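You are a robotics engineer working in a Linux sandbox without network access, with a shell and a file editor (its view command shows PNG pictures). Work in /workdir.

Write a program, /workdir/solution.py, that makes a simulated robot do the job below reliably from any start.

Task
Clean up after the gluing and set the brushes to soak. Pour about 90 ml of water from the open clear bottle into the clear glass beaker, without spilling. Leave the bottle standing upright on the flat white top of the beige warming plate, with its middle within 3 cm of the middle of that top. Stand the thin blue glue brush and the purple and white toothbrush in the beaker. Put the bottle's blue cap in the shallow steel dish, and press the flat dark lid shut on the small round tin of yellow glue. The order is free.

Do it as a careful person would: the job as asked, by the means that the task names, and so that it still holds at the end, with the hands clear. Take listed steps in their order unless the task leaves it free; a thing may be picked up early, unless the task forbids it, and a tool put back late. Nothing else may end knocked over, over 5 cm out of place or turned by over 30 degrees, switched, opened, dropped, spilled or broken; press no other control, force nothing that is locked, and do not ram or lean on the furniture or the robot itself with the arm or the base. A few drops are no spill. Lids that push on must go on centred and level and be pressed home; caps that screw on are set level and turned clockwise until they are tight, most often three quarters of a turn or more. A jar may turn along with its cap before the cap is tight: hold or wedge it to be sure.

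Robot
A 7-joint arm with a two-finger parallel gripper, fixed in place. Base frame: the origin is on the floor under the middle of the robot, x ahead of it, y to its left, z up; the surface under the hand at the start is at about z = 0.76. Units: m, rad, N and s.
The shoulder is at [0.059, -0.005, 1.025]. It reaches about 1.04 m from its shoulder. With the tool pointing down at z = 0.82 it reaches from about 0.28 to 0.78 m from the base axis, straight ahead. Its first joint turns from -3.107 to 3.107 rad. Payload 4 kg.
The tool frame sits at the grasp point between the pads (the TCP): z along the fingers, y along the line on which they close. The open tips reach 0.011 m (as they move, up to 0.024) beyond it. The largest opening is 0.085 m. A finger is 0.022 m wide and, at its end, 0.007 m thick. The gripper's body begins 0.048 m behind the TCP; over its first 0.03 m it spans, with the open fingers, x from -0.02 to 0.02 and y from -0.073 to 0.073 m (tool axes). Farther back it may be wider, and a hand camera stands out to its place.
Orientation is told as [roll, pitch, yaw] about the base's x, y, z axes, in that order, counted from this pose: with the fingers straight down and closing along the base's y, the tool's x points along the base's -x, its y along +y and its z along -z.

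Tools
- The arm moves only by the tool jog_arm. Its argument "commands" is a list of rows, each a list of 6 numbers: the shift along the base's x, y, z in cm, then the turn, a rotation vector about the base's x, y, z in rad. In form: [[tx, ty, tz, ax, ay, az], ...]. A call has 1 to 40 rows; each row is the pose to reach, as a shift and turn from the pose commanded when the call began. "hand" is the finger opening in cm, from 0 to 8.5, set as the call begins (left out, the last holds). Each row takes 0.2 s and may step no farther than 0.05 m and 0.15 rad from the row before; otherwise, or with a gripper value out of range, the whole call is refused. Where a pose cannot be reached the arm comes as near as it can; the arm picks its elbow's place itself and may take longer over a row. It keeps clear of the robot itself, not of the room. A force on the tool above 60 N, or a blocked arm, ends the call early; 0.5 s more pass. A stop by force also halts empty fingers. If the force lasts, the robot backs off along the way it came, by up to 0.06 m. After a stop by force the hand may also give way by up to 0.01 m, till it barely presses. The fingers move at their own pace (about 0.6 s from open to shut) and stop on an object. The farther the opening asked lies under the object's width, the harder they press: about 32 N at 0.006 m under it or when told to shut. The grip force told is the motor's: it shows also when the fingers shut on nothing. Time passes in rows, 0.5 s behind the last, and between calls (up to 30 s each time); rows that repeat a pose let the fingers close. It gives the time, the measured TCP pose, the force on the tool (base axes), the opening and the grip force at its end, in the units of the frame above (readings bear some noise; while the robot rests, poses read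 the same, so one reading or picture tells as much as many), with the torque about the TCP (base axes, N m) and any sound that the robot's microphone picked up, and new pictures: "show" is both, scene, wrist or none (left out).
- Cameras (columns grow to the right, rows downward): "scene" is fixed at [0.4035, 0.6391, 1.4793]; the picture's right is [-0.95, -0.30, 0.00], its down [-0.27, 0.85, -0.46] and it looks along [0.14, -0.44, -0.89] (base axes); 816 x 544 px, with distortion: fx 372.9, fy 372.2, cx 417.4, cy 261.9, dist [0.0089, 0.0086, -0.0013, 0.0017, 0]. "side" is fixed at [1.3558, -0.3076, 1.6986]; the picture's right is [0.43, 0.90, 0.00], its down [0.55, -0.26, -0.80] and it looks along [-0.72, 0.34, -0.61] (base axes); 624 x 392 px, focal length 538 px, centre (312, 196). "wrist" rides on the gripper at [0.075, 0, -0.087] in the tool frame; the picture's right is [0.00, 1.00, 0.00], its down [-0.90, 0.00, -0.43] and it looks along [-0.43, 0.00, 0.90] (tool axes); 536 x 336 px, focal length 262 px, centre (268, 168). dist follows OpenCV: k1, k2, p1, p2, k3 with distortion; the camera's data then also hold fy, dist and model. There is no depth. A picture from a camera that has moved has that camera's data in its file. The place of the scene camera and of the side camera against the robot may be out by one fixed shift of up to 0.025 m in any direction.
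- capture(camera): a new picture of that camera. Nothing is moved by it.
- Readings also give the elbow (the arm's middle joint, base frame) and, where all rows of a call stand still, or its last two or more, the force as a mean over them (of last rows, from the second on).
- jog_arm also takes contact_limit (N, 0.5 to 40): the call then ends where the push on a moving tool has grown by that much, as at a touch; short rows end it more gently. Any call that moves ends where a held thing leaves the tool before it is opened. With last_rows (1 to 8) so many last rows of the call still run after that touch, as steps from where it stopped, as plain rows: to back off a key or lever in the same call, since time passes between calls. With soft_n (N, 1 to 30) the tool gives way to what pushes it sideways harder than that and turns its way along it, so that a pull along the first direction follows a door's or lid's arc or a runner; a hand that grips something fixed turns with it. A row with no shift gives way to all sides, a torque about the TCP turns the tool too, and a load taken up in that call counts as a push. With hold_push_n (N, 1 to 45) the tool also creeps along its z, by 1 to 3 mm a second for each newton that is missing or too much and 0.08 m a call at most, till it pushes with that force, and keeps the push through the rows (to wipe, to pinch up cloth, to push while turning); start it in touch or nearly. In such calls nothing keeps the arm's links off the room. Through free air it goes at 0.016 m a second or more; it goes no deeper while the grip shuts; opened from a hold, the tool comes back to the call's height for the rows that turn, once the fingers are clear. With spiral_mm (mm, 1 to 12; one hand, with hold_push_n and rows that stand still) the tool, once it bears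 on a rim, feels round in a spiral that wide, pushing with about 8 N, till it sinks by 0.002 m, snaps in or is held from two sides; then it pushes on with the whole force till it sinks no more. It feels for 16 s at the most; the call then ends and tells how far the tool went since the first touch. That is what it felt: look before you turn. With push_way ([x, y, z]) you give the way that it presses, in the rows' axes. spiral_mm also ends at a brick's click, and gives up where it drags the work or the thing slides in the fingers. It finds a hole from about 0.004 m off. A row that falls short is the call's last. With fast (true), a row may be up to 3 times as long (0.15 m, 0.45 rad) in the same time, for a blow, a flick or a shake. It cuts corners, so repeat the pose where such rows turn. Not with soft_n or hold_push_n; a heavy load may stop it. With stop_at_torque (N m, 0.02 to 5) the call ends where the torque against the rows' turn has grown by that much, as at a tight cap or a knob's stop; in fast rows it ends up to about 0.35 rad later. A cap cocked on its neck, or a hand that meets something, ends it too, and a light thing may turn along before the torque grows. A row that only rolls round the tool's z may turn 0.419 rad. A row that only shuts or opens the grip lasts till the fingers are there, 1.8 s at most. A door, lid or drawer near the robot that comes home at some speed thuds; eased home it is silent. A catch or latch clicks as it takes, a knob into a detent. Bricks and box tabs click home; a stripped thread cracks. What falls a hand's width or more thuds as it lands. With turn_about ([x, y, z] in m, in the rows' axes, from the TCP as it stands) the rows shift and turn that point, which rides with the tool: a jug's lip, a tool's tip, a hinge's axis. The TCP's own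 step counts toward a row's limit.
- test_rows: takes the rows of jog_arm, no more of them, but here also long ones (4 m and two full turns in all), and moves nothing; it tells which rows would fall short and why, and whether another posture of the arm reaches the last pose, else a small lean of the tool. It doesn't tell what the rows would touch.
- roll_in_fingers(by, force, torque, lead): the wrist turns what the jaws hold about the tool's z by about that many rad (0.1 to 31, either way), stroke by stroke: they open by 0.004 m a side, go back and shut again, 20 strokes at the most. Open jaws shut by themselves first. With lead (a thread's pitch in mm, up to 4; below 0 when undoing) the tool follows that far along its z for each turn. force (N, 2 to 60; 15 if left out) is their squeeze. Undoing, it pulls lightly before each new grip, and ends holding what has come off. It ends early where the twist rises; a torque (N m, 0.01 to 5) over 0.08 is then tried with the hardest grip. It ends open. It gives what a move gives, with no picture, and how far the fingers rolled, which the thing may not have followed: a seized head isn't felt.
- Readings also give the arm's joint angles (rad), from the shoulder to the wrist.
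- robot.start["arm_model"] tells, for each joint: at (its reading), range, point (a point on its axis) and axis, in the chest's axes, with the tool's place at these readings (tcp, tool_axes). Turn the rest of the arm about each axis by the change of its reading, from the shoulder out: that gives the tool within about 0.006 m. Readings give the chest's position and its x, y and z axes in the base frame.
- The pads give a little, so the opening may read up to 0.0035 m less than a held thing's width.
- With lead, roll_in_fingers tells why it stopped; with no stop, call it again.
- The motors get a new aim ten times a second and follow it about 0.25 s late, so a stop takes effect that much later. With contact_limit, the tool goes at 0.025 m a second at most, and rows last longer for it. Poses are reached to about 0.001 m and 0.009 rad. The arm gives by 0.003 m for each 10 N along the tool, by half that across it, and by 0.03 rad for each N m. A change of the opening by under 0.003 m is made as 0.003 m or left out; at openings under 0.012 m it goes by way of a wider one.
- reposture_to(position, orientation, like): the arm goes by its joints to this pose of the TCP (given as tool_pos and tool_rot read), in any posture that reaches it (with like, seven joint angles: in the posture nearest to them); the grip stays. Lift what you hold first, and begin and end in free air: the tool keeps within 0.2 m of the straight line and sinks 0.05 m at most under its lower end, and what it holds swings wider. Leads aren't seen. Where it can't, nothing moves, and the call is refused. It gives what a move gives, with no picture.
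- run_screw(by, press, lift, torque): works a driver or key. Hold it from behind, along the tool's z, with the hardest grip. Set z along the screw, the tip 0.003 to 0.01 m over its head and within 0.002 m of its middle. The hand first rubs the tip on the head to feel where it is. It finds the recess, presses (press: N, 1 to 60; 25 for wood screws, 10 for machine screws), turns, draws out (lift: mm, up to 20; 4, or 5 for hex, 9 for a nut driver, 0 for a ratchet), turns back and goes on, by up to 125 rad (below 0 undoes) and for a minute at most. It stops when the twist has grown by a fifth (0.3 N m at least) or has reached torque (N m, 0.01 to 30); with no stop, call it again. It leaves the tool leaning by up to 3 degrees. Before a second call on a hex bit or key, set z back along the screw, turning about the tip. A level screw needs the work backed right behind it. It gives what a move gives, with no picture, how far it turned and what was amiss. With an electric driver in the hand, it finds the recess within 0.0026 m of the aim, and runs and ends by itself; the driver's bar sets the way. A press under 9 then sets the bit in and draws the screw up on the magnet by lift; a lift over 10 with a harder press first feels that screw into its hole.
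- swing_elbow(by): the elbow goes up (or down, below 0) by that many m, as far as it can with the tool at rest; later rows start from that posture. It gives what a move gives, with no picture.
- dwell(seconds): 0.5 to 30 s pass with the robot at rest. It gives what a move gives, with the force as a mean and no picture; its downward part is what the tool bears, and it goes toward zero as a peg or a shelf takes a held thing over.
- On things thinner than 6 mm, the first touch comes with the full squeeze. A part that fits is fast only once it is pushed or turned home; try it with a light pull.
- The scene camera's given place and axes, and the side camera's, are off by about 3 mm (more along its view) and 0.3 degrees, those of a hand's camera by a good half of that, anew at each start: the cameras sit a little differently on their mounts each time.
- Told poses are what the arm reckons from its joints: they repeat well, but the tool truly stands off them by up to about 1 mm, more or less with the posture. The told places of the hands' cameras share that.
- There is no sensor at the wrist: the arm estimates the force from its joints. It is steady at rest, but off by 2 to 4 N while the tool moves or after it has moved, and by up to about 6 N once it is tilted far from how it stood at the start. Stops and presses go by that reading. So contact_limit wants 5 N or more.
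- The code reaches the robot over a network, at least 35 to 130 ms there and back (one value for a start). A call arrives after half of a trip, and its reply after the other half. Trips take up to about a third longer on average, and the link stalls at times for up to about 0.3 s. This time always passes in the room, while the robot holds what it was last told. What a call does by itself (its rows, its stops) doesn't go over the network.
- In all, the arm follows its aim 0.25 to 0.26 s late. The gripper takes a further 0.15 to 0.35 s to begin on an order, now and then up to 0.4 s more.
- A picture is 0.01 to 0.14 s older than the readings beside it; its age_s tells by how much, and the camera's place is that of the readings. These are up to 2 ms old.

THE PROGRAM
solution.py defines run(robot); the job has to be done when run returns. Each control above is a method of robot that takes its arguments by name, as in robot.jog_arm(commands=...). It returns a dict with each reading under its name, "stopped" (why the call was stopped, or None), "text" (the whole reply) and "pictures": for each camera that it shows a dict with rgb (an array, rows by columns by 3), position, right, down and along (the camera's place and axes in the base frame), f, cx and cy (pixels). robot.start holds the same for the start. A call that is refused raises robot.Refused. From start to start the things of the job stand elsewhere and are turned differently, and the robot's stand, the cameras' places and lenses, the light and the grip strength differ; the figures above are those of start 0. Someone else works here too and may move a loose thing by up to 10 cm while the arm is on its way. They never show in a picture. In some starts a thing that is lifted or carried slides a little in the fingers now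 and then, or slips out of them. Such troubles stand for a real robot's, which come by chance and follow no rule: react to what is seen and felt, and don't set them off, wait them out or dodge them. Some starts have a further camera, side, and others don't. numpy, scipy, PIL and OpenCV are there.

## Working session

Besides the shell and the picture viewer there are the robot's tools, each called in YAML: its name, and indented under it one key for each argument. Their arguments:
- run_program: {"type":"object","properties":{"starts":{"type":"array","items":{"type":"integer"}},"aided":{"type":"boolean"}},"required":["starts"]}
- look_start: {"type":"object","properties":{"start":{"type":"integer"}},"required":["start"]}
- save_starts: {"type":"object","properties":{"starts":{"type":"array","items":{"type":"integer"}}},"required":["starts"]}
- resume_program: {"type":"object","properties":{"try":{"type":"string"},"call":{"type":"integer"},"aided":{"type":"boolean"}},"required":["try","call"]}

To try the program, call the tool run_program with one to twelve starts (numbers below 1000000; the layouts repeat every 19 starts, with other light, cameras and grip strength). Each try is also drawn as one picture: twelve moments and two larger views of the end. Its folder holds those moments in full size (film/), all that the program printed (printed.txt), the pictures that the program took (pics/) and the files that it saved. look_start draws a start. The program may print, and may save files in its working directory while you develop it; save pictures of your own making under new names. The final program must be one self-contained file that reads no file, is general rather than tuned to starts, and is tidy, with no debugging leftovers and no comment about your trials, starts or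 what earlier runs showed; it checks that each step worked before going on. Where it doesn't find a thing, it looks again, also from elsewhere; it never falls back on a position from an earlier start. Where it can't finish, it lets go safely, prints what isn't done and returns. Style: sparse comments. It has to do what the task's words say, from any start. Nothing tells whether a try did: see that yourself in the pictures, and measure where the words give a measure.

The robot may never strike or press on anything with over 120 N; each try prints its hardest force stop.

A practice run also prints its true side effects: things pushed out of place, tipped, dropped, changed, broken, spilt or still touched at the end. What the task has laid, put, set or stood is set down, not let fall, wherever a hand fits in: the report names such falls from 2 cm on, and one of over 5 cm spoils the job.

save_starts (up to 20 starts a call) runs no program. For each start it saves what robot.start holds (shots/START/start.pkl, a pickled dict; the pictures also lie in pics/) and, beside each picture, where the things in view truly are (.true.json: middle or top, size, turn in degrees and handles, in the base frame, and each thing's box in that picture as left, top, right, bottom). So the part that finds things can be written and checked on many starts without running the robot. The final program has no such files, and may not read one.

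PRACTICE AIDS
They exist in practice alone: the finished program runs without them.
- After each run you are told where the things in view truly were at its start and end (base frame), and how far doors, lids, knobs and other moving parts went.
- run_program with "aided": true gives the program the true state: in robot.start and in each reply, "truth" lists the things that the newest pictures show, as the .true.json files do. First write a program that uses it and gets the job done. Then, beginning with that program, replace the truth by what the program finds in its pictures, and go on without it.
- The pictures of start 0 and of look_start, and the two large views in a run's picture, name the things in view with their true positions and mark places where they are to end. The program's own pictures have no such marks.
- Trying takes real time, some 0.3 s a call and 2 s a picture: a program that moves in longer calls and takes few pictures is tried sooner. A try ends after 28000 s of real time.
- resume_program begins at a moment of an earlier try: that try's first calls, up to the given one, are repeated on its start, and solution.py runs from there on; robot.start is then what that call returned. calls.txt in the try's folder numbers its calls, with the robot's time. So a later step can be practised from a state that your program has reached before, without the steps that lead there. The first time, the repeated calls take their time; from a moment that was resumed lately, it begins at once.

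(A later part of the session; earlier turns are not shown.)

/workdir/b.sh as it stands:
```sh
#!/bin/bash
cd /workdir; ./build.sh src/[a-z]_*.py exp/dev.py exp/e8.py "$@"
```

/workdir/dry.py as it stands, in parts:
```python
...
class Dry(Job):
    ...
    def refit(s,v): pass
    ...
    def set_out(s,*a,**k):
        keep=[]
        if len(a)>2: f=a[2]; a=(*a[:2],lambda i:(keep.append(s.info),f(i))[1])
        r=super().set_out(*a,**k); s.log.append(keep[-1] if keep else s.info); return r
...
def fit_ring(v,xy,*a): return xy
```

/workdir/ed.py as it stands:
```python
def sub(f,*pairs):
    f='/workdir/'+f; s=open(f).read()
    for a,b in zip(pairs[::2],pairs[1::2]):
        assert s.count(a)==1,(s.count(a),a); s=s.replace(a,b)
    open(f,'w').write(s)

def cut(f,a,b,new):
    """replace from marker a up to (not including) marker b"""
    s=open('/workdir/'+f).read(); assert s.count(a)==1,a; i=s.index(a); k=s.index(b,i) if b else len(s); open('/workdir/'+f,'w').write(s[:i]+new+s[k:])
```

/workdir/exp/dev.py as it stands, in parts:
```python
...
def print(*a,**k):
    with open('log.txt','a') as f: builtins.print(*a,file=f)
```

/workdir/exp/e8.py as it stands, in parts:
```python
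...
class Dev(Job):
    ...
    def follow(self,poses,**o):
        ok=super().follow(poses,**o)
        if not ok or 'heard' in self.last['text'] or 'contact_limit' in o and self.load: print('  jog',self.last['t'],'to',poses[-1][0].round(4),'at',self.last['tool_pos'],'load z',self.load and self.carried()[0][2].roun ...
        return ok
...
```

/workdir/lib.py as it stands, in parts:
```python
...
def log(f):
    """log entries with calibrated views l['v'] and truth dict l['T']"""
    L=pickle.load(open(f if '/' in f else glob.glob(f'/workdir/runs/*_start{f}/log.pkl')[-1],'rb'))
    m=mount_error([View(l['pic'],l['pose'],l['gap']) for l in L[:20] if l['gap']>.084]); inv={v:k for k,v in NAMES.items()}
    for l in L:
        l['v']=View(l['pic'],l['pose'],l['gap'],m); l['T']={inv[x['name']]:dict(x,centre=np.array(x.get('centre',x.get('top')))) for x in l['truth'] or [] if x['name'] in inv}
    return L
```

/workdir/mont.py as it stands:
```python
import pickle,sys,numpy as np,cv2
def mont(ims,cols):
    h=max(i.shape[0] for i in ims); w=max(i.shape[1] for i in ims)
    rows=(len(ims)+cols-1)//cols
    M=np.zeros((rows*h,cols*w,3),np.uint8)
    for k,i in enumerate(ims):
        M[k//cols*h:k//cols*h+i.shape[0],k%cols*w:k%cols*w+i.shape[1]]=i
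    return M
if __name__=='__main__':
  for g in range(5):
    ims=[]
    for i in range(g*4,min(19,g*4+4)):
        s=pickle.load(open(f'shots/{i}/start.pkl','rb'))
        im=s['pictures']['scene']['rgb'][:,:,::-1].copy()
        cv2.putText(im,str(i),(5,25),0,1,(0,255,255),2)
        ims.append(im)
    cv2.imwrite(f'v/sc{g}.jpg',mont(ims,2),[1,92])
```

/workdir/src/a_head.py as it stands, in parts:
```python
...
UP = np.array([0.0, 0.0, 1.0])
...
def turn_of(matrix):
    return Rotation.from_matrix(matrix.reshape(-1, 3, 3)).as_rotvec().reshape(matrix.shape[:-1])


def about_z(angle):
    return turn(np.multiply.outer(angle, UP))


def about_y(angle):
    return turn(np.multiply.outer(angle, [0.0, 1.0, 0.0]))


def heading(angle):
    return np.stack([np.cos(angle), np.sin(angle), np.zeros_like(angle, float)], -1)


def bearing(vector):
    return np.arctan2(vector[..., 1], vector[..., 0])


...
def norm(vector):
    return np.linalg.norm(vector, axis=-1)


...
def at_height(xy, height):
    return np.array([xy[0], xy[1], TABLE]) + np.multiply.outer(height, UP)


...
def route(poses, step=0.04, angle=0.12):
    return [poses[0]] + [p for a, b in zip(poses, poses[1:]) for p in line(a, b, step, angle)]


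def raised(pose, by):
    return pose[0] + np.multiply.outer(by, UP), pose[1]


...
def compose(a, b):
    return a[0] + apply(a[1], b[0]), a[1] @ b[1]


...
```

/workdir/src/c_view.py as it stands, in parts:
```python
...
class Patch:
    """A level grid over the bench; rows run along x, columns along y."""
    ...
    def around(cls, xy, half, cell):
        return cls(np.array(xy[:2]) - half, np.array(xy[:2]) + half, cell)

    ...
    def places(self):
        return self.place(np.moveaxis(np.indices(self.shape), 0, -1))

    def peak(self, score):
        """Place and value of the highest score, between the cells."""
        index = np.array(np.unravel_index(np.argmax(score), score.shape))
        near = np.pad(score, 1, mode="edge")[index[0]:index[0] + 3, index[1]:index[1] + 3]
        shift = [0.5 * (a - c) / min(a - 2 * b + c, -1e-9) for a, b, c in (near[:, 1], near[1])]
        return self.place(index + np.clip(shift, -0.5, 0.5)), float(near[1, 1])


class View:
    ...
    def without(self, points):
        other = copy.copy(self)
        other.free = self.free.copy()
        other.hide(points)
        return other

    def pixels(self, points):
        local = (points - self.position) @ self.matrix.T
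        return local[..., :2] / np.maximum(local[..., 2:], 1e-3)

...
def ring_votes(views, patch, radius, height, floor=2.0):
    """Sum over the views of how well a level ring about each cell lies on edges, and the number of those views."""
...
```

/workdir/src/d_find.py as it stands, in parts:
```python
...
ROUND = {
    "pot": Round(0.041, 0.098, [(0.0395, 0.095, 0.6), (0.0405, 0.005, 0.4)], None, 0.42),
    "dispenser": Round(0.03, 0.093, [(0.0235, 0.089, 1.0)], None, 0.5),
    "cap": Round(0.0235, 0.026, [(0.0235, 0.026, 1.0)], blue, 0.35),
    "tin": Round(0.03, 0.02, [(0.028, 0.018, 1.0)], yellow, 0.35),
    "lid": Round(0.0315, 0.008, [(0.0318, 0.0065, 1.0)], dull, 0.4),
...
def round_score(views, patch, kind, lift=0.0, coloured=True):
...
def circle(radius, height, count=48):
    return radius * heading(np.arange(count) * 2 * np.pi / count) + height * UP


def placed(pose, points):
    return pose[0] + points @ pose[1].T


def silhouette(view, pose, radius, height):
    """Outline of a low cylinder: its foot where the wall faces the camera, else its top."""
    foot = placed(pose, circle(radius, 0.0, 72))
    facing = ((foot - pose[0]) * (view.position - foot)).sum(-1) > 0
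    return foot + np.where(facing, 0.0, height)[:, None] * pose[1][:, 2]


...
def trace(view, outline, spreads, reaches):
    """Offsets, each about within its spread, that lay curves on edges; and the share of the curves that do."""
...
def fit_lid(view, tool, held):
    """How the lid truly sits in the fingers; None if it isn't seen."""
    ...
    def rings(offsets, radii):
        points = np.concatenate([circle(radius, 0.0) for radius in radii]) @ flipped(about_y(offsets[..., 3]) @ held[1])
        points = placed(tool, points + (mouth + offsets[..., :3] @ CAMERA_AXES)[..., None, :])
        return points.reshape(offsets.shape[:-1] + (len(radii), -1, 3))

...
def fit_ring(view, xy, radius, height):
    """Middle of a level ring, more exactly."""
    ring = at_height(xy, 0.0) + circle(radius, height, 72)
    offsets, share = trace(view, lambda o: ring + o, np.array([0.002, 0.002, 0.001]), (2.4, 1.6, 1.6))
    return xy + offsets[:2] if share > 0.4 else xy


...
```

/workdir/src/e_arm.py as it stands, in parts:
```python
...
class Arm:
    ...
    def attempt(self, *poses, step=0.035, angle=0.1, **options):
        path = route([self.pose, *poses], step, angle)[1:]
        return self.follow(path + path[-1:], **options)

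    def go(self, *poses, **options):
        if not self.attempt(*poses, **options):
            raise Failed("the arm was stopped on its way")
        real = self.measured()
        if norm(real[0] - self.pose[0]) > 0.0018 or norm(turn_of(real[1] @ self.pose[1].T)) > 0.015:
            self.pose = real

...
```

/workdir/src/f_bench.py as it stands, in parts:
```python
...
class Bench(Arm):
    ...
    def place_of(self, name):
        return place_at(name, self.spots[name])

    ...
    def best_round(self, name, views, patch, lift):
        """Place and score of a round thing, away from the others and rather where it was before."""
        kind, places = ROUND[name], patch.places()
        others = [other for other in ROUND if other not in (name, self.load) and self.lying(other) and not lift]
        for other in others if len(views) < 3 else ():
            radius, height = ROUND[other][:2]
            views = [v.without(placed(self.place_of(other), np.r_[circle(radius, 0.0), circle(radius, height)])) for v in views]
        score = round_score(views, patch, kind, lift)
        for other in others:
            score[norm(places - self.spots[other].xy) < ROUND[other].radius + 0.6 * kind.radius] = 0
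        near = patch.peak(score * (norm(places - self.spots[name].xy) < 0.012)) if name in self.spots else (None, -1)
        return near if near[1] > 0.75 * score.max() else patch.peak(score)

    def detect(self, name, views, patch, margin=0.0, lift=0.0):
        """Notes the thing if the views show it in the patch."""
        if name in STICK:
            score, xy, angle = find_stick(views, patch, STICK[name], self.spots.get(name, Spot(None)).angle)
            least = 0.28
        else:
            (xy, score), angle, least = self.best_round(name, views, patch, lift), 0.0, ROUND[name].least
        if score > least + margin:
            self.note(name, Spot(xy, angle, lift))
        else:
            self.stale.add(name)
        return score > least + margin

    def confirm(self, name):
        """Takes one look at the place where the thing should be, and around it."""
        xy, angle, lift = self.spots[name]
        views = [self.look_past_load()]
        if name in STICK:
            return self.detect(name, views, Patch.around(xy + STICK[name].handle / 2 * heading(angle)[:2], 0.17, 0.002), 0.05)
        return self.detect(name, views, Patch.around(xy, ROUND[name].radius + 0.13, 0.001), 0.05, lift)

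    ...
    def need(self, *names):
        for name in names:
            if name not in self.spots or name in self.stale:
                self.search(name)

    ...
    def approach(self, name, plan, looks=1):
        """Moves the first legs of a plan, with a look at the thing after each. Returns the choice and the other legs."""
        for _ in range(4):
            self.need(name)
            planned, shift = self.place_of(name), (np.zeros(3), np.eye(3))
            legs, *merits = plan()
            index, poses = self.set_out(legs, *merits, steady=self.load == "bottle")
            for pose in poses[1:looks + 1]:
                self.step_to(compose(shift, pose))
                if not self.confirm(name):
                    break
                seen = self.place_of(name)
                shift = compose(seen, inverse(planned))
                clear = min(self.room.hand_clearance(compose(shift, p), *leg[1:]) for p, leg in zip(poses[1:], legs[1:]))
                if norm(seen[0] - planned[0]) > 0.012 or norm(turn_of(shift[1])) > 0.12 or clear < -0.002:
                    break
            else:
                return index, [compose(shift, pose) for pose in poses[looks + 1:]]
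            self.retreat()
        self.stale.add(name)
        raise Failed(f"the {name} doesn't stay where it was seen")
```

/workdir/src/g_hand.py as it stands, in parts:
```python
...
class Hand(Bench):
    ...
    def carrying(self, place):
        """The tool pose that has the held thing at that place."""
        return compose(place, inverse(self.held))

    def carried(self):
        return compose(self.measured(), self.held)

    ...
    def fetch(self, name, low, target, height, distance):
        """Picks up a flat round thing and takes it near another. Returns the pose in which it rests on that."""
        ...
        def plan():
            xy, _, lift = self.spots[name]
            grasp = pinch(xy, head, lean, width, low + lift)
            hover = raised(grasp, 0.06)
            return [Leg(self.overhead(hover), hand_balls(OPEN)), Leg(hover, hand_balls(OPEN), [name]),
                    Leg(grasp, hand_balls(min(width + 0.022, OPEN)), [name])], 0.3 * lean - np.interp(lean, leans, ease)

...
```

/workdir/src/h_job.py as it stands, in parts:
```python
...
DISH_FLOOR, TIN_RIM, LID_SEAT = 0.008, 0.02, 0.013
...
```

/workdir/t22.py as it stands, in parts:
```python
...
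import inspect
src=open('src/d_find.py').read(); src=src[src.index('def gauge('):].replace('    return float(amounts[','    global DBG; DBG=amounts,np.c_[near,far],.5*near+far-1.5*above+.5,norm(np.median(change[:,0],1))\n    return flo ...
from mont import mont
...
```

View /workdir/v/s.jpg

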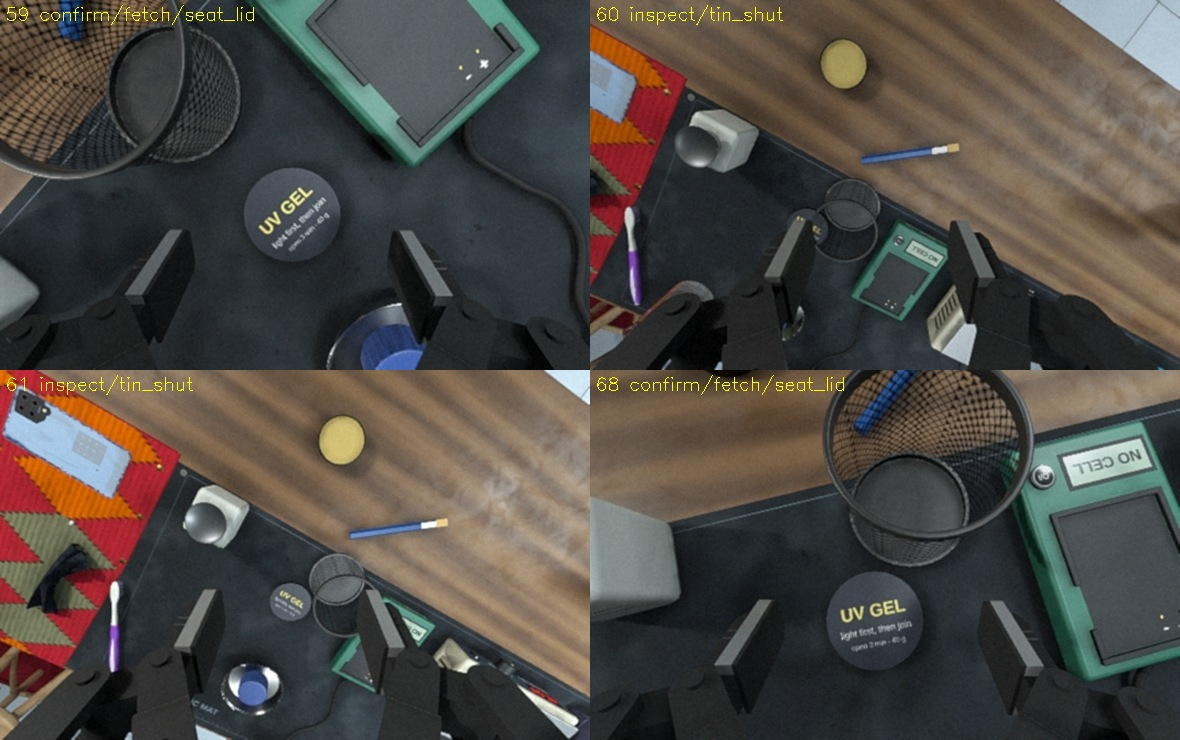

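```bash
cd /workdir && cat > t30.py <<'E'
from lib import *
from mont import mont
ims=[]
for f in sorted(glob.glob('runs/01[24]_*/log.pkl')):
    L=log(f)
    for i,l in enumerate(L):
        if l['tag'].startswith('confirm/pick_bottle') and 'bottle' in l['T'] and i<36:
            c=l['T']['bottle']['centre']; P=Patch.around(c,.165,.001); v=l['v']
            S=round_score([v],P,ROUND['bottle']); near=norm(P.places()-c[:2])<.012; xy,s=P.peak(S*near)
            parts=[round(float((lambda t,n:t/np.maximum(n,.75))(*ring_votes([v],P,r,h))[tuple(np.round((xy-P.low)/P.cell).astype(int))]),2) for r,h,w in ROUND['bottle'].rings]
            print(f.split('/')[1],i,round(s,2),round((S*~near).max(),2),(1000*(xy-c[:2])).round(1),parts,v.pixels(at_height(c,.136)).round())
            if s<.45 and len(ims)<4: ims.append(v.rgb[...,::-1].astype(np.uint8))
cv2.imwrite('v/s.jpg',mont(ims,2),[1,93])
E
python3 t30.py
```

```text
012_start102 20 0.64 0.34 [1.2 0.4] [0.72, 0.77, 0.48, 0.48] [264.  82.]
012_start102 21 0.66 0.33 [0.8 0.2] [0.78, 0.71, 0.59, 0.46] [267.  97.]
012_start107 20 0.64 0.32 [0.9 0.3] [0.73, 0.68, 0.59, 0.43] [264.  88.]
012_start107 21 0.68 0.31 [1. 0.] [0.74, 0.72, 0.65, 0.55] [264.  98.]
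012_start95 20 0.62 0.38 [ 0.6 -0. ] [0.64, 0.71, 0.58, 0.44] [265.  84.]
012_start95 21 0.64 0.34 [0.7 0.1] [0.72, 0.7, 0.64, 0.37] [266. 100.]
012_start96 20 0.46 0.36 [ 0.1 -0.8] [0.5, 0.41, 0.48, 0.44] [266.  78.]
012_start96 21 0.55 0.29 [ 1.  -1.1] [0.52, 0.58, 0.57, 0.47] [271.  97.]
014_start114 20 0.6 0.37 [-0.6 -1.2] [0.66, 0.71, 0.55, 0.35] [271.  84.]
014_start114 21 0.62 0.33 [-0.9 -0.9] [0.67, 0.7, 0.61, 0.41] [275. 101.]
014_start115 20 0.51 0.37 [ 0.5 -2. ] [0.53, 0.51, 0.48, 0.52] [273.  80.]
014_start115 27 0.52 0.36 [ 0.9 -1.8] [0.58, 0.49, 0.49, 0.49] [273.  79.]
014_start115 34 0.51 0.35 [ 0.8 -1.9] [0.56, 0.49, 0.49, 0.51] [273.  80.]
014_start116 20 0.59 0.4 [ 1. -1.] [0.66, 0.66, 0.55, 0.42] [273.  81.]
014_start116 21 0.69 0.38 [ 0.7 -1. ] [0.82, 0.68, 0.67, 0.52] [274. 101.]
014_start117 20 0.6 0.38 [ 1.1 -0.9] [0.67, 0.65, 0.5, 0.51] [269.  83.]
014_start117 21 0.61 0.38 [ 1.  -1.1] [0.65, 0.66, 0.54, 0.51] [267.  98.]
014_start118 20 0.62 0.39 [ 0.9 -1.3] [0.75, 0.66, 0.51, 0.48] [264.  86.]
014_start118 21 0.71 0.32 [ 0.8 -1.2] [0.83, 0.73, 0.64, 0.57] [264. 103.]
014_start119 20 0.7 0.37 [ 0.  -0.6] [0.78, 0.8, 0.58, 0.51] [269.  78.]
014_start119 21 0.71 0.37 [ 0.7 -0.7] [0.8, 0.81, 0.6, 0.53] [271.  95.]
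014_start119 28 0.69 0.36 [ 0.4 -1. ] [0.76, 0.81, 0.57, 0.52] [270.  78.]
014_start119 29 0.71 0.38 [ 0.8 -1.2] [0.79, 0.81, 0.61, 0.54] [273.  94.]
014_start120 20 0.65 0.41 [-0.7  0.1] [0.73, 0.78, 0.55, 0.42] [265.  82.]
014_start120 21 0.59 0.32 [-0.9  0.1] [0.62, 0.63, 0.54, 0.5] [262.  99.]
014_start121 20 0.66 0.34 [-0.3 -0.1] [0.77, 0.76, 0.58, 0.39] [269.  81.]
014_start121 21 0.7 0.4 [-0.2 -0.3] [0.82, 0.72, 0.69, 0.42] [273.  98.]Traceback (most recent call last):
  File "/workdir/t30.py", line 13, in <module>
    cv2.imwrite('v/s.jpg',mont(ims,2),[1,93])
                          ~~~~^^^^^^^
  File "/workdir/mont.py", line 3, in mont
    h=max(i.shape[0] for i in ims); w=max(i.shape[1] for i in ims)
ValueError: max() iterable argument is empty
```

View /workdir/v/s.jpg

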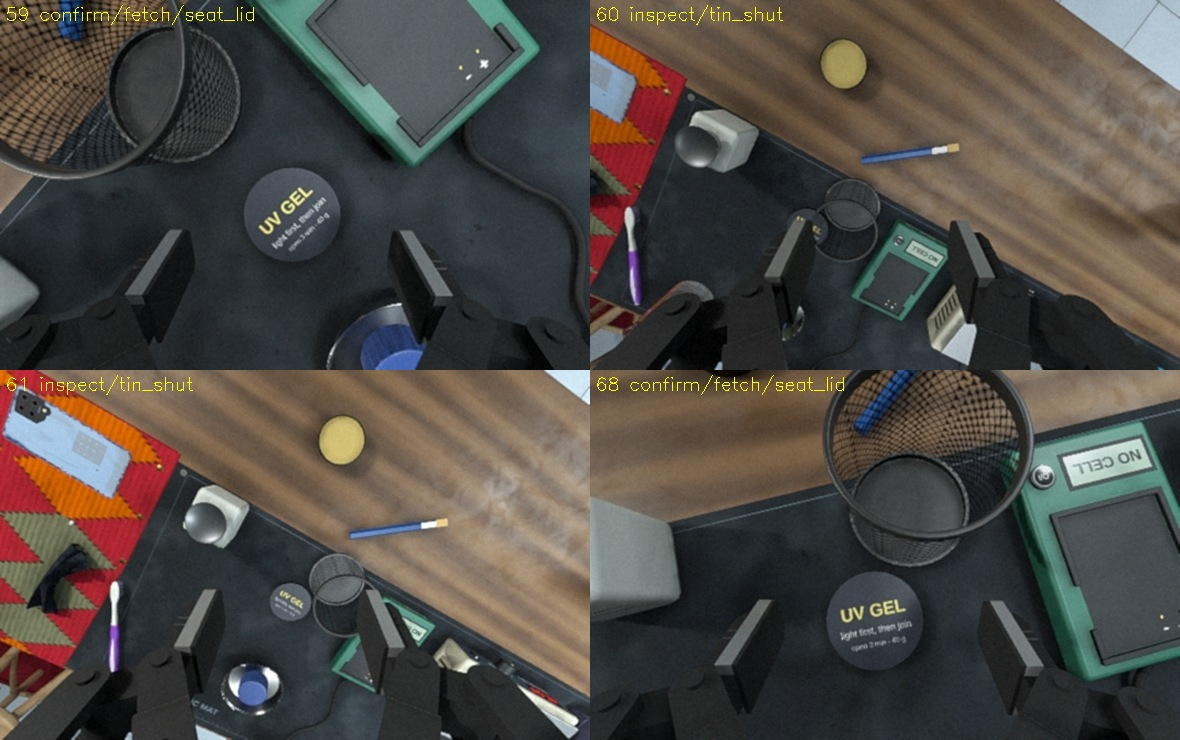

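```bash
cd /workdir && cat > t31.py <<'E'
from lib import *
from mont import mont
ims=[]
for a in sys.argv[1:]:
    s,i=a.split(':'); L=log(s); l=L[int(i)]; v=l['v']; r=fit_lid(v,l['pose'],l['held']) or l['held']
    k=ROUND['tin']; P=Patch.around(l['spots']['tin'][0],.06,.001); xy,sc=P.peak(round_score([v],P,k)); xy2=fit_ring(v,xy,*k.rings[0][:2])
    print(a,xy.round(4),xy2.round(4),l['T']['tin']['centre'],'lid',compose(l['pose'],r)[0].round(4),l['T']['lid']['centre'],'tcp',l['pose'][0],'held',(1000*r[0]).round(1))
    Z=4; im=cv2.resize((255*(v.rgb[...,::-1]/255)**.6).astype(np.uint8),None,fx=Z,fy=Z,interpolation=cv2.INTER_CUBIC)
    for o,c in ((silhouette(v,compose(l['pose'],r),.0315,.008),(0,255,0)),(at_height(xy2,0)+circle(.028,.018,72),(0,0,255)),(at_height(xy2,0)+circle(.03,.02,72),(255,0,0))):
        for q in v.pixels(o)[::2]: cv2.circle(im,tuple(np.round((q+.5)*Z-.5).astype(int)),1,c,-1)
    ims.append(im[30*Z:300*Z,190*Z:350*Z])
cv2.imwrite('v/s.jpg',mont(ims,len(ims)),[1,93])
E
python3 t31.py 117:62 117:64 115:117 115:119 ; python3 t31.py 117:62 115:117 >/dev/null
```

```text
117:62 [0.7167 0.0939] [0.7165 0.0933] [0.716 0.095 0.77 ] lid [0.679  0.0313 0.8198] [0.679 0.032 0.824] tcp [0.6777 0.0295 0.8427] held [-6.9  0.2 21.9]
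117:64 [0.7166 0.0944] [0.7161 0.094 ] [0.716 0.095 0.77 ] lid [0.6549 0.0575 0.8195] [0.655 0.058 0.824] tcp [0.6522 0.0564 0.8425] held [-6.3  0.4 22.3]
115:117 [0.8591 0.1788] [0.8588 0.1786] [0.86 0.18 0.77] lid [0.7953 0.1412 0.8206] [0.796 0.142 0.825] tcp [0.7935 0.1403 0.8427] held [-6.8  0.1 21.1]
115:119 [0.8577 0.1784] [0.8574 0.1784] [0.859 0.179 0.77 ] lid [0.7952 0.1423 0.8199] [0.796 0.143 0.824] tcp [0.7938 0.1415 0.842 ] held [-7. -0. 21.]
```

View /workdir/v/s.jpg

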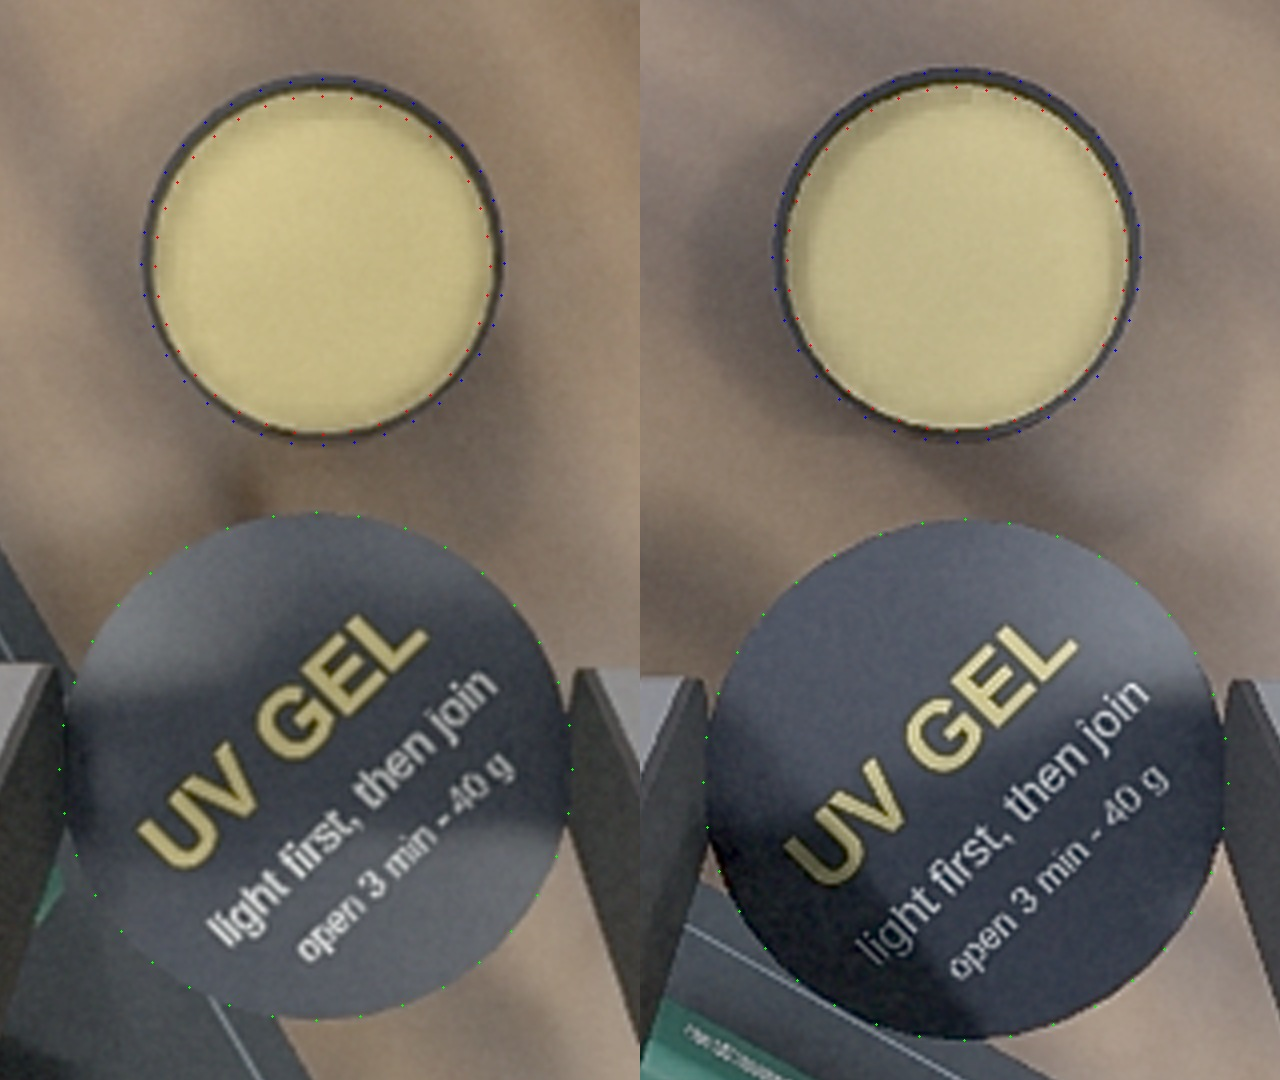

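```bash
cd /workdir && cat > t32.py <<'E'
from lib import *
D=[]
for f in sorted(glob.glob('runs/01[2-9]_*/log.pkl')):
    L=log(f)
    for i,l in enumerate(L):
        if l['load']=='lid' and l['tag'].startswith('confirm') and 'tin' in l['T'] and 'lid' in l['T']: D.append((f.split('/')[1],i,l))
pickle.dump([(a,b,{k:v for k,v in l.items() if k!='v'},l['v'].position-l['pic']['position']) for a,b,l in D],open('tin.pkl','wb'))
rows=[]
for s,i,l in D:
    v=l['v']; r=fit_lid(v,l['pose'],l['held']) or l['held']; c=l['T']['tin']['centre'][:2]; R=about_z(bearing(l['pose'][1][:,1])+np.pi/2)[:2,:2]
    P=Patch.around(c,.06,.001); xy,_=P.peak(round_score([v],P,ROUND['tin']))
    el=(placed(compose(l['pose'],r),UP*.004)-l['T']['lid']['centre'])[:2]@R
    out=[]
    for rad,h in (.028,.018),(.0285,.02):
        def o(t): return at_height(xy+t[:2],0)+circle(rad+t[2],h,72)
        t,sh=trace(v,o,np.array([.002,.002,.002]),(2.4,1.6,1.6)); out+=[*((xy+t[:2]-c)@R),rad+t[2]]
    old=(fit_ring(v,xy,.028,.018)-c)@R; ang=np.degrees(np.arctan2((c-v.position[:2])@R[:,0],v.position[2]-.78))
    rows.append(np.r_[el,old,out]*1000); print(s,i,round(ang),rows[-1].round(1))
rows=np.array(rows); print(rows.mean(0).round(2)); 
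for k in 2,4,7: d=rows[:,k:k+2]-rows[:,:2]; print(d.mean(0).round(2),d.std(0).round(2))
E
python3 t32.py
```

```text
012_start102 62 13 [-0.6 -0.1 -0.9 -0.2 -0.7 -0.2 28.2 -1.1 -0.2 27.9]
012_start107 64 1 [-0.8 -0.6 -0.  -0.3 -0.  -0.3 28.2 -0.  -0.3 27.9]
012_start95 64 8 [-1.1  0.2 -0.8  0.2 -0.6  0.2 28.2 -0.8  0.2 27.9]
012_start96 65 13 [-0.7 -0.5 -1.2 -0.8 -0.6 -0.8 28.5 -1.  -0.8 28.1]
012_start96 67 13 [ 0.  -1.3 -1.4 -0.9 -0.8 -0.8 28.5 -1.2 -0.8 28.1]
012_start96 157 12 [-0.3 -0.5 -1.5 -0.5 -1.  -0.5 28.4 -1.4 -0.5 28.1]
012_start96 159 18 [-0.9 -0.3 -0.9 -0.2 -0.1 -0.1 28.4 -0.7 -0.2 28.1]
012_start96 265 11 [-0.4 -0.8 -1.5 -0.9 -1.  -1.  28.4 -1.4 -0.9 28.1]
012_start96 267 12 [-0.4 -0.3 -0.9 -0.5 -0.3 -0.4 28.5 -0.7 -0.5 28.1]
013_start100 21 6 [-0.2  0.1 -0.3  0.9  0.1  0.8 28.5 -0.1  0.9 28.2]
013_start102 21 7 [-0.   0.4 -0.7 -0.2 -0.5 -0.2 28.2 -0.8 -0.2 27.9]
013_start103 21 14 [-1.2  1.4 -2.   0.6 -1.6  0.7 28.3 -2.   0.6 28. ]
013_start96 21 31 [-0.9 -1.2 -1.2 -0.7 -0.8 -0.7 28.1 -1.9 -0.7 27.8]
014_start114 62 13 [-0.4  0.  -1.4  0.7 -1.1  0.7 28.2 -1.6  0.7 27.9]
014_start115 117 14 [-1.  -0.4 -1.7 -0.6 -1.4 -0.6 28.2 -1.9 -0.6 27.9]
014_start115 119 13 [-1.  -0.2 -1.7  0.2 -1.4  0.2 28.2 -1.8  0.2 27.9]
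014_start116 60 13 [-0.5 -1.9 -1.  -3.2 -1.  -3.2 28.  -1.5 -3.2 27.6]
014_start117 62 13 [-0.6 -0.4 -1.3 -1.3 -0.7 -1.3 28.4 -1.2 -1.3 28.1]
014_start117 64 13 [-0.3 -0.4 -0.4 -0.9  0.1 -0.9 28.4 -0.3 -0.9 28. ]
014_start118 69 24 [-1.8 -0.4 -2.  -1.3 -2.  -1.3 28.  -2.8 -1.3 27.7]
014_start119 68 7 [ 0.2  1.4 -0.   0.3  0.4  0.4 28.5  0.2  0.3 28.2]
014_start119 78 7 [ 0.6  0.5 -0.1  0.2  0.4  0.2 28.4  0.1  0.2 28.2]
014_start120 64 24 [-0.6  0.3 -1.1  0.4 -1.1  0.4 28.  -1.9  0.4 27.7]
014_start121 66 14 [-0.7 -0.2 -1.8 -0.  -1.4 -0.1 28.3 -1.8 -0.  28. ]
[-0.58 -0.22 -1.06 -0.37 -0.7  -0.37 28.3  -1.16 -0.37 27.97]
[-0.48 -0.15] [0.49 0.55]
[-0.12 -0.15] [0.47 0.55]
[-0.58 -0.15] [0.55 0.55]
```

```bash
cd /workdir && python3 - <<'E'
from ed import *
sub('src/d_find.py','''    ring = at_height(xy, 0.0) + circle(radius, height, 72)
    offsets, share = trace(view, lambda o: ring + o, np.array([0.002, 0.002, 0.001]), (2.4, 1.6, 1.6))
''','''    offsets, share = trace(view, lambda o: at_height(xy + o[:2], 0.0) + circle(radius + o[2], height, 72),
                           np.full(3, 0.002), (2.4, 1.6, 1.6))
''')
cut('src/f_bench.py','        for other in others if len(views) < 3 else ():','    def detect(','''        score = plain = round_score(views, patch, kind, lift)
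        if others and len(views) < 3:
            for other in others:
                radius, height = ROUND[other][:2]
                outline = placed(self.place_of(other), np.r_[circle(radius, 0.0), circle(radius, height)])
                views = [view.without(outline) for view in views]
            score = round_score(views, patch, kind, lift)
        for other in others:
            score = score * (norm(places - self.spots[other].xy) > ROUND[other].radius + 0.6 * kind.radius)
        near = patch.peak(plain * (norm(places - self.spots[name].xy) < 0.012)) if name in self.spots else (None, -1)
        return near if near[1] > 0.75 * score.max() else patch.peak(score)

''')
sub('src/f_bench.py','''        for _ in range(4):
            self.need(name)
            planned''','''        blind = []
        for _ in range(4):
            self.need(name)
            planned''',
'''            legs, *merits = plan()
            index, poses = self.set_out(legs, *merits, steady=self.load == "bottle")
''','''            legs, cost, *leads_on = plan()
            cost = cost + sum(norm(turn_of(legs[1].pose[1] @ frame.T)) < 0.4 for frame in blind)
            index, poses = self.set_out(legs, cost, *leads_on, steady=self.load == "bottle")
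''','''                if not self.confirm(name):
                    break
''','''                if not self.confirm(name):
                    blind.append(pose[1])
                    break
''')
E
cat > exp/r3.py <<'E'
class Dev2(Dev):
    def steps(self): return {k:v for k,v in super().steps().items() if 'tin' in k}
    def seat_lid(self):
        head = bearing(compose(self.fetch("lid", 0.0015, "tin", TIN_RIM, 0.17), self.held)[1][:, 0])
        view=self.pose; rng=np.random.default_rng(int(self.last['t']*10))
        for n in range(16):
            self.refit(self.view)
            true = fit_ring(self.view, self.spots["tin"].xy, *ROUND["tin"].rings[0][:2])
            way=[0,np.pi,np.pi/2,-np.pi/2][n%4]; a=rng.uniform(0,6.28); e=[.002,.003][n//8]; tilt=[.2,.14][n//4%2]
            xy=true+e*heading(head+way+a)[:2]
            def lid_at(ahead,height,t):
                frame=about_z(head+way)@about_y(t)
                edge=at_height(xy,height)+(0.0305+ahead)*heading(head+way)
                return self.carrying((edge-frame@[0.0305,0,0],frame@about_z(-way)))
            up=lid_at(0,TIN_RIM+.05,0)
            self.go(up)
            r=self.attempt(lid_at(.006,TIN_RIM+.01,tilt),step=.02); F=[self.last['force']]
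            if not r: print('  unreachable',n); self.go(up,view); self.confirm('tin'); continue
            self.attempt(lid_at(.006,TIN_RIM-.0035,tilt),step=.004); F+=[self.last['force']]
            self.attempt(lid_at(-.003,TIN_RIM-.0035,tilt),step=.002); F+=[self.last['force']]
            self.attempt(lid_at(-.005,TIN_RIM-.004,0),step=.002,angle=.03); F+=[self.last['force']]; z=self.carried()[0][2]
            Arm.follow(self,route([self.pose,lid_at(-.005,TIN_RIM-.011,0)],.002)[1:]+[lid_at(-.005,TIN_RIM-.011,0)]*2); F+=[self.last['force']]
            z2=self.carried()[0][2]
            print('TRIAL',n,'way',round(np.degrees(way)),'tilt',tilt,'err',(1000*e*heading(a)[:2]).round(1),'z',round(1000*(z-.78),1),round(1000*(z2-.78),1),'Fz',[f[2] for f in F],self.heard)
            if 'snap' in self.heard or n==15: return true
            self.go(raised(self.pose,.02),step=.005); self.go(up,view); self.confirm('tin')
Job=Dev2
E
./b.sh exp/r3.py
```

```text
built
```

run_program:
  starts: [122,124,125]
  aided: true

```text
start 122: the program ran to its end; ended at 155 s after 92 calls; force stops 0; side effects: none; picture: runs/015_start122/film.png
truly, at the start (base frame, m): rinse bottle middle [0.385, -0.215, 0.828], turned -118.0 degrees; lab beaker middle [0.295, 0.12, 0.807], turned -135.0 degrees; warming plate top [0.547, -0.33, 0.834], turned -90.0 degrees; glue brush middle [0.595, 0.1, 0.766], turned 13.0 degrees; toothbrush middle [0.339, 0.266, 0.765], turned -3.0 degrees; cap middle [0.48, 0.22, 0.773], turned -90.0 degrees; screw dish middle [0.435, 0.1, 0.774], turned -90.0 degrees; tin of ultraviolet glue middle [0.815, 0.188, 0.77], turned -60.0 degrees; cell charger plug middle [0.268, -0.1, 0.865], turned 90.0 degrees; warming plate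 plug middle [0.268, -0.3, 0.865], turned 90.0 degrees; cell charger cord middle [0.353, -0.118, 0.775]; warming plate cord middle [0.358, -0.319, 0.774]
truly, at the end (base frame, m): rinse bottle middle [0.385, -0.215, 0.828], turned -118.0 degrees; lab beaker middle [0.295, 0.12, 0.807], turned -135.0 degrees; warming plate top [0.547, -0.33, 0.834], turned -90.0 degrees; glue brush middle [0.595, 0.1, 0.766], turned 13.0 degrees; toothbrush middle [0.339, 0.266, 0.765], turned -3.0 degrees; cap middle [0.48, 0.22, 0.773], turned -90.0 degrees; screw dish middle [0.435, 0.1, 0.774], turned -90.0 degrees; tin of ultraviolet glue middle [0.821, 0.189, 0.77], turned -56.0 degrees; alcohol dish middle [0.61, 0.18, 0.844], slid to -0.0 (shut 0.0, open 0.007); alcohol dispenser middle [0.61, 0.18, 0.797], turned -90.0 degrees; glue tin lid middle [0.821, 0.189, 0.777], turned -45.0 degrees; tool pot middle [0.605, -0.012, 0.809], turned -90.0 degrees; blue back cover middle [0.585, 0.401, 0.761], turned 178.0 degrees
truly, parts that move: alcohol dish slides from 0 (shut) to 7 (open) mm: -0 at the start, -0 to -0 on the way, -0 at the end; cell charger key slides from 0 (shut) to 2 (open) mm: -0 at the start, -0 to -0 on the way, -0 at the end; warming plate dial turns from -90 (shut) to 90 (open) degrees: -90 at the start, -90 to -90 on the way, -90 at the end; ultraviolet box lid turns from 0 (shut) to 100 (open) degrees: -0 at the start, -0 to -0 on the way, -0 at the end; flex cable end turns from -100 (shut) to 100 (open) degrees: -0 at the start, -0 to -0 on the way, -0 at the end; screen cleaner spray trigger turns from 0 (shut) to 20 (open) degrees: -0 at the start, -0 to -0 on the way, -0 at the end; warming plate key slides from 0 (shut) to 2 (open) mm: -0 at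 the start, -0 to -0 on the way, -0 at the end; ultraviolet lamp box key slides from 0 (shut) to 2 (open) mm: -0 at the start, -0 to -0 on the way, -0 at the end
The job is done.

start 124: the program ran to its end; ended at 338 s after 205 calls; force stops 0; side effects: none; picture: runs/015_start124/film.png
truly, at the start (base frame, m): rinse bottle middle [0.306, 0.19, 0.828], turned 71.0 degrees; lab beaker middle [0.269, 0.357, 0.807], turned -60.0 degrees; warming plate top [0.547, -0.13, 0.834], turned -90.0 degrees; glue brush middle [0.584, 0.278, 0.766], turned 0.0 degrees; toothbrush middle [0.34, 0.44, 0.765], turned 0.0 degrees; cap middle [0.48, 0.42, 0.773], turned -90.0 degrees; screw dish middle [0.394, 0.312, 0.774], turned -105.0 degrees; tin of ultraviolet glue middle [0.76, 0.137, 0.77], turned -55.0 degrees; alcohol dish middle [0.61, 0.38, 0.844], slid to -0.0 (shut 0.0, open 0.007); alcohol dispenser middle [0.61, 0.38, 0.797], turned -90.0 degrees; cell charger plug middle [0.268, 0.1, 0.865], turned 90.0 degrees; glue tin lid middle [0.5, 0.19, 0.764], turned -90.0 degrees; tool pot middle [0.605, 0.188, 0.809], turned -90.0 degrees; black wiping cloth middle [0.395, 0.552, 0.772], its own corners [[0.333, 0.58, 0.764], [0.344, 0.529, 0.782], [0.438, 0.519, 0.791], [0.46, 0.543, 0.76]], 36% lying open; cell charger cord middle [0.353, 0.082, 0.775]; cell charger key middle [0.598, 0.103, 0.786], slid to -0.0 (shut 0.0, open 0.002)
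truly, at the end (base frame, m): rinse bottle middle [0.306, 0.19, 0.828], turned 71.0 degrees; lab beaker middle [0.269, 0.357, 0.807], turned -60.0 degrees; warming plate top [0.547, -0.13, 0.834], turned -90.0 degrees; glue brush middle [0.584, 0.278, 0.766], turned 0.0 degrees; toothbrush middle [0.34, 0.44, 0.765], turned 0.0 degrees; cap middle [0.48, 0.42, 0.773], turned -90.0 degrees; screw dish middle [0.394, 0.312, 0.774], turned -105.0 degrees; tin of ultraviolet glue middle [0.76, 0.15, 0.77], turned -59.0 degrees; tool pot middle [0.605, 0.188, 0.809], turned -90.0 degrees; glue tin lid middle [0.76, 0.15, 0.777], turned -15.0 degrees; alcohol dish middle [0.61, 0.38, 0.844], slid to -0.0 (shut 0.0, open 0.007); cell charger key middle [0.598, 0.103, 0.786], slid to -0.0 (shut 0.0, open 0.002); cell charger middle [0.547, 0.07, 0.774], turned 90.0 degrees; alcohol dispenser middle [0.61, 0.38, 0.797], turned -90.0 degrees; warming plate dial middle [0.62, -0.108, 0.791], turned to -90.0 degrees (shut -90.0, open 90.0); warming plate middle [0.547, -0.13, 0.797], turned 90.0 degrees
truly, parts that move: alcohol dish slides from 0 (shut) to 7 (open) mm: -0 at the start, -0 to -0 on the way, -0 at the end; cell charger key slides from 0 (shut) to 2 (open) mm: -0 at the start, -0 to -0 on the way, -0 at the end; warming plate dial turns from -90 (shut) to 90 (open) degrees: -90 at the start, -90 to -90 on the way, -90 at the end; ultraviolet box lid turns from 0 (shut) to 100 (open) degrees: -0 at the start, -0 to -0 on the way, -0 at the end; ultraviolet lamp box key slides from 0 (shut) to 2 (open) mm: -0 at the start, -0 to -0 on the way, -0 at the end; screen cleaner spray trigger turns from 0 (shut) to 20 (open) degrees: -0 at the start, -0 to -0 on the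 way, -0 at the end; warming plate key slides from 0 (shut) to 2 (open) mm: -0 at the start, -0 to -0 on the way, -0 at the end
The job is done.

start 125: the program ran to its end; ended at 176 s after 113 calls; force stops 0; side effects: none; picture: runs/015_start125/film.png
truly, at the start (base frame, m): rinse bottle middle [0.345, 0.227, 0.828], turned -66.0 degrees; lab beaker middle [0.235, 0.367, 0.807], turned 164.0 degrees; warming plate top [0.497, -0.08, 0.834], turned -90.0 degrees; glue brush middle [0.631, 0.4, 0.766], turned -103.0 degrees; toothbrush middle [0.287, 0.499, 0.765], turned -177.0 degrees; cap middle [0.43, 0.47, 0.773], turned -90.0 degrees; screw dish middle [0.365, 0.381, 0.774], turned -94.0 degrees; tin of ultraviolet glue middle [0.725, 0.298, 0.77], turned 72.0 degrees; cell charger plug middle [0.218, 0.15, 0.865], turned 90.0 degrees
truly, at the end (base frame, m): rinse bottle middle [0.345, 0.227, 0.828], turned -66.0 degrees; lab beaker middle [0.235, 0.367, 0.807], turned 164.0 degrees; warming plate top [0.497, -0.08, 0.834], turned -90.0 degrees; glue brush middle [0.631, 0.4, 0.766], turned -103.0 degrees; toothbrush middle [0.287, 0.499, 0.765], turned -177.0 degrees; cap middle [0.43, 0.47, 0.773], turned -90.0 degrees; screw dish middle [0.365, 0.381, 0.774], turned -94.0 degrees; tin of ultraviolet glue middle [0.737, 0.31, 0.77], turned 81.0 degrees; alcohol dish middle [0.56, 0.43, 0.844], slid to -0.0 (shut 0.0, open 0.007); tool pot middle [0.555, 0.238, 0.809], turned -90.0 degrees; alcohol dispenser middle [0.56, 0.43, 0.797], turned -90.0 degrees; glue tin lid middle [0.737, 0.31, 0.777], turned -45.0 degrees; cell charger key middle [0.548, 0.153, 0.786], slid to -0.0 (shut 0.0, open 0.002); cell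 charger middle [0.497, 0.12, 0.774], turned 90.0 degrees
truly, parts that move: alcohol dish slides from 0 (shut) to 7 (open) mm: -0 at the start, -0 to -0 on the way, -0 at the end; cell charger key slides from 0 (shut) to 2 (open) mm: -0 at the start, -0 to -0 on the way, -0 at the end; warming plate dial turns from -90 (shut) to 90 (open) degrees: -90 at the start, -90 to -90 on the way, -90 at the end; ultraviolet box lid turns from 0 (shut) to 100 (open) degrees: -0 at the start, -0 to -0 on the way, -0 at the end; screen cleaner spray trigger turns from 0 (shut) to 20 (open) degrees: -0 at the start, -0 to -0 on the way, -0 at the end; warming plate key slides from 0 (shut) to 2 (open) mm: -0 at the start, -0 to -0 on the way, -0 at the end; ultraviolet lamp box key slides from 0 (shut) to 2 (open) mm: -0 at the start, -0 to -0 on the way, -0 at the end
The job is done.
```

```bash
cd /workdir && for s in 122 124 125; do echo == $s; grep -E "TRIAL|unreach|: [a-z]+ [a-z]+ " runs/015_start$s/log.txt | cut -c1-150; done
```

```text
== 122
  unreachable 0
TRIAL 1 way 180 tilt 0.2 err [-1.4 -1.4] z -4.9 -6.2 Fz [-1.1, -1.7, -0.7, -1.4, 4.5] 
TRIAL 2 way 90 tilt 0.2 err [ 1.  -1.7] z -3.7 -5.8 Fz [-1.5, -1.3, -1.2, -0.6, 5.1] 
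TRIAL 3 way -90 tilt 0.2 err [-0.7 -1.9] z -2.1 -4.2 Fz [-2.2, -0.1, -1.6, 2.5, 8.0]  snap
== 124
TRIAL 0 way 0 tilt 0.2 err [ 1.  -1.8] z -1.4 -1.7 Fz [0.2, 0.1, 0.3, 5.0, 13.3] 
TRIAL 1 way 180 tilt 0.2 err [ 0.4 -2. ] z -4.5 -6.8 Fz [2.2, 1.5, 0.7, -0.4, 6.7] 
TRIAL 2 way 90 tilt 0.2 err [-0.5 -1.9] z -3.4 -4.8 Fz [1.5, 0.9, 0.8, 3.1, 8.5] 
TRIAL 3 way -90 tilt 0.2 err [-0.8 -1.8] z -4.1 -6.7 Fz [-0.5, 1.8, -0.1, 0.1, 6.4] 
TRIAL 4 way 0 tilt 0.14 err [0.5 1.9] z -4.4 -6.1 Fz [0.7, 2.3, 3.0, 0.5, 5.1] 
TRIAL 5 way 180 tilt 0.14 err [ 1.  -1.8] z -3.5 -6.6 Fz [-1.3, -0.3, -0.9, 0.2, 7.1] 
TRIAL 6 way 90 tilt 0.14 err [ 1.  -1.8] z -4.1 -6.7 Fz [0.5, 0.9, 0.5, 1.0, 6.8] 
TRIAL 7 way -90 tilt 0.14 err [-1.6  1.2] z -3.2 -6.3 Fz [1.0, 1.2, 0.2, -0.9, 5.0] 
TRIAL 8 way 0 tilt 0.2 err [-3.  -0.1] z -3.3 -7.2 Fz [-1.5, -0.8, 0.1, -0.3, 5.9] 
TRIAL 9 way 180 tilt 0.2 err [-0.3 -3. ] z -3.9 -6.8 Fz [0.7, 1.6, 1.0, -0.4, 5.1] 
TRIAL 10 way 90 tilt 0.2 err [-2.6 -1.6] z -4.4 -6.8 Fz [-0.6, -0.5, -0.7, -0.9, 5.3] 
TRIAL 11 way -90 tilt 0.2 err [-2.4  1.8] z -3.2 -6.6 Fz [2.0, 1.0, 0.7, 1.5, 8.2] 
TRIAL 12 way 0 tilt 0.14 err [ 2.3 -1.9] z -2.0 -2.3 Fz [0.8, -0.2, 1.0, 4.9, 12.7] 
TRIAL 13 way 180 tilt 0.14 err [-3.  -0.1] z -4.5 -7.4 Fz [1.0, 0.8, 1.2, -0.6, 4.0] 
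TRIAL 14 way 90 tilt 0.14 err [2.8 1.2] z -4.6 -6.9 Fz [0.1, 1.5, 1.6, -0.4, 4.6] 
TRIAL 15 way -90 tilt 0.14 err [2.9 0.7] z -4.0 -6.5 Fz [3.1, 1.4, 0.1, 0.7, 5.5] 
== 125
  unreachable 0
TRIAL 1 way 180 tilt 0.2 err [-1.5 -1.4] z -3.7 -5.2 Fz [-1.1, -1.0, -0.7, -0.6, 5.9] 
  unreachable 2
TRIAL 3 way -90 tilt 0.2 err [ 1.8 -1. ] z -4.6 -5.8 Fz [-0.1, -0.1, -0.4, 0.0, 6.0] 
  unreachable 4
TRIAL 5 way 180 tilt 0.14 err [-1.1 -1.7] z -2.8 -5.0 Fz [-2.0, -1.0, -1.6, -1.3, 4.7] 
  unreachable 6
TRIAL 7 way -90 tilt 0.14 err [-0.3 -2. ] z -0.5 -7.0 Fz [1.3, 0.4, -0.4, 3.2, 4.6]  snap
```

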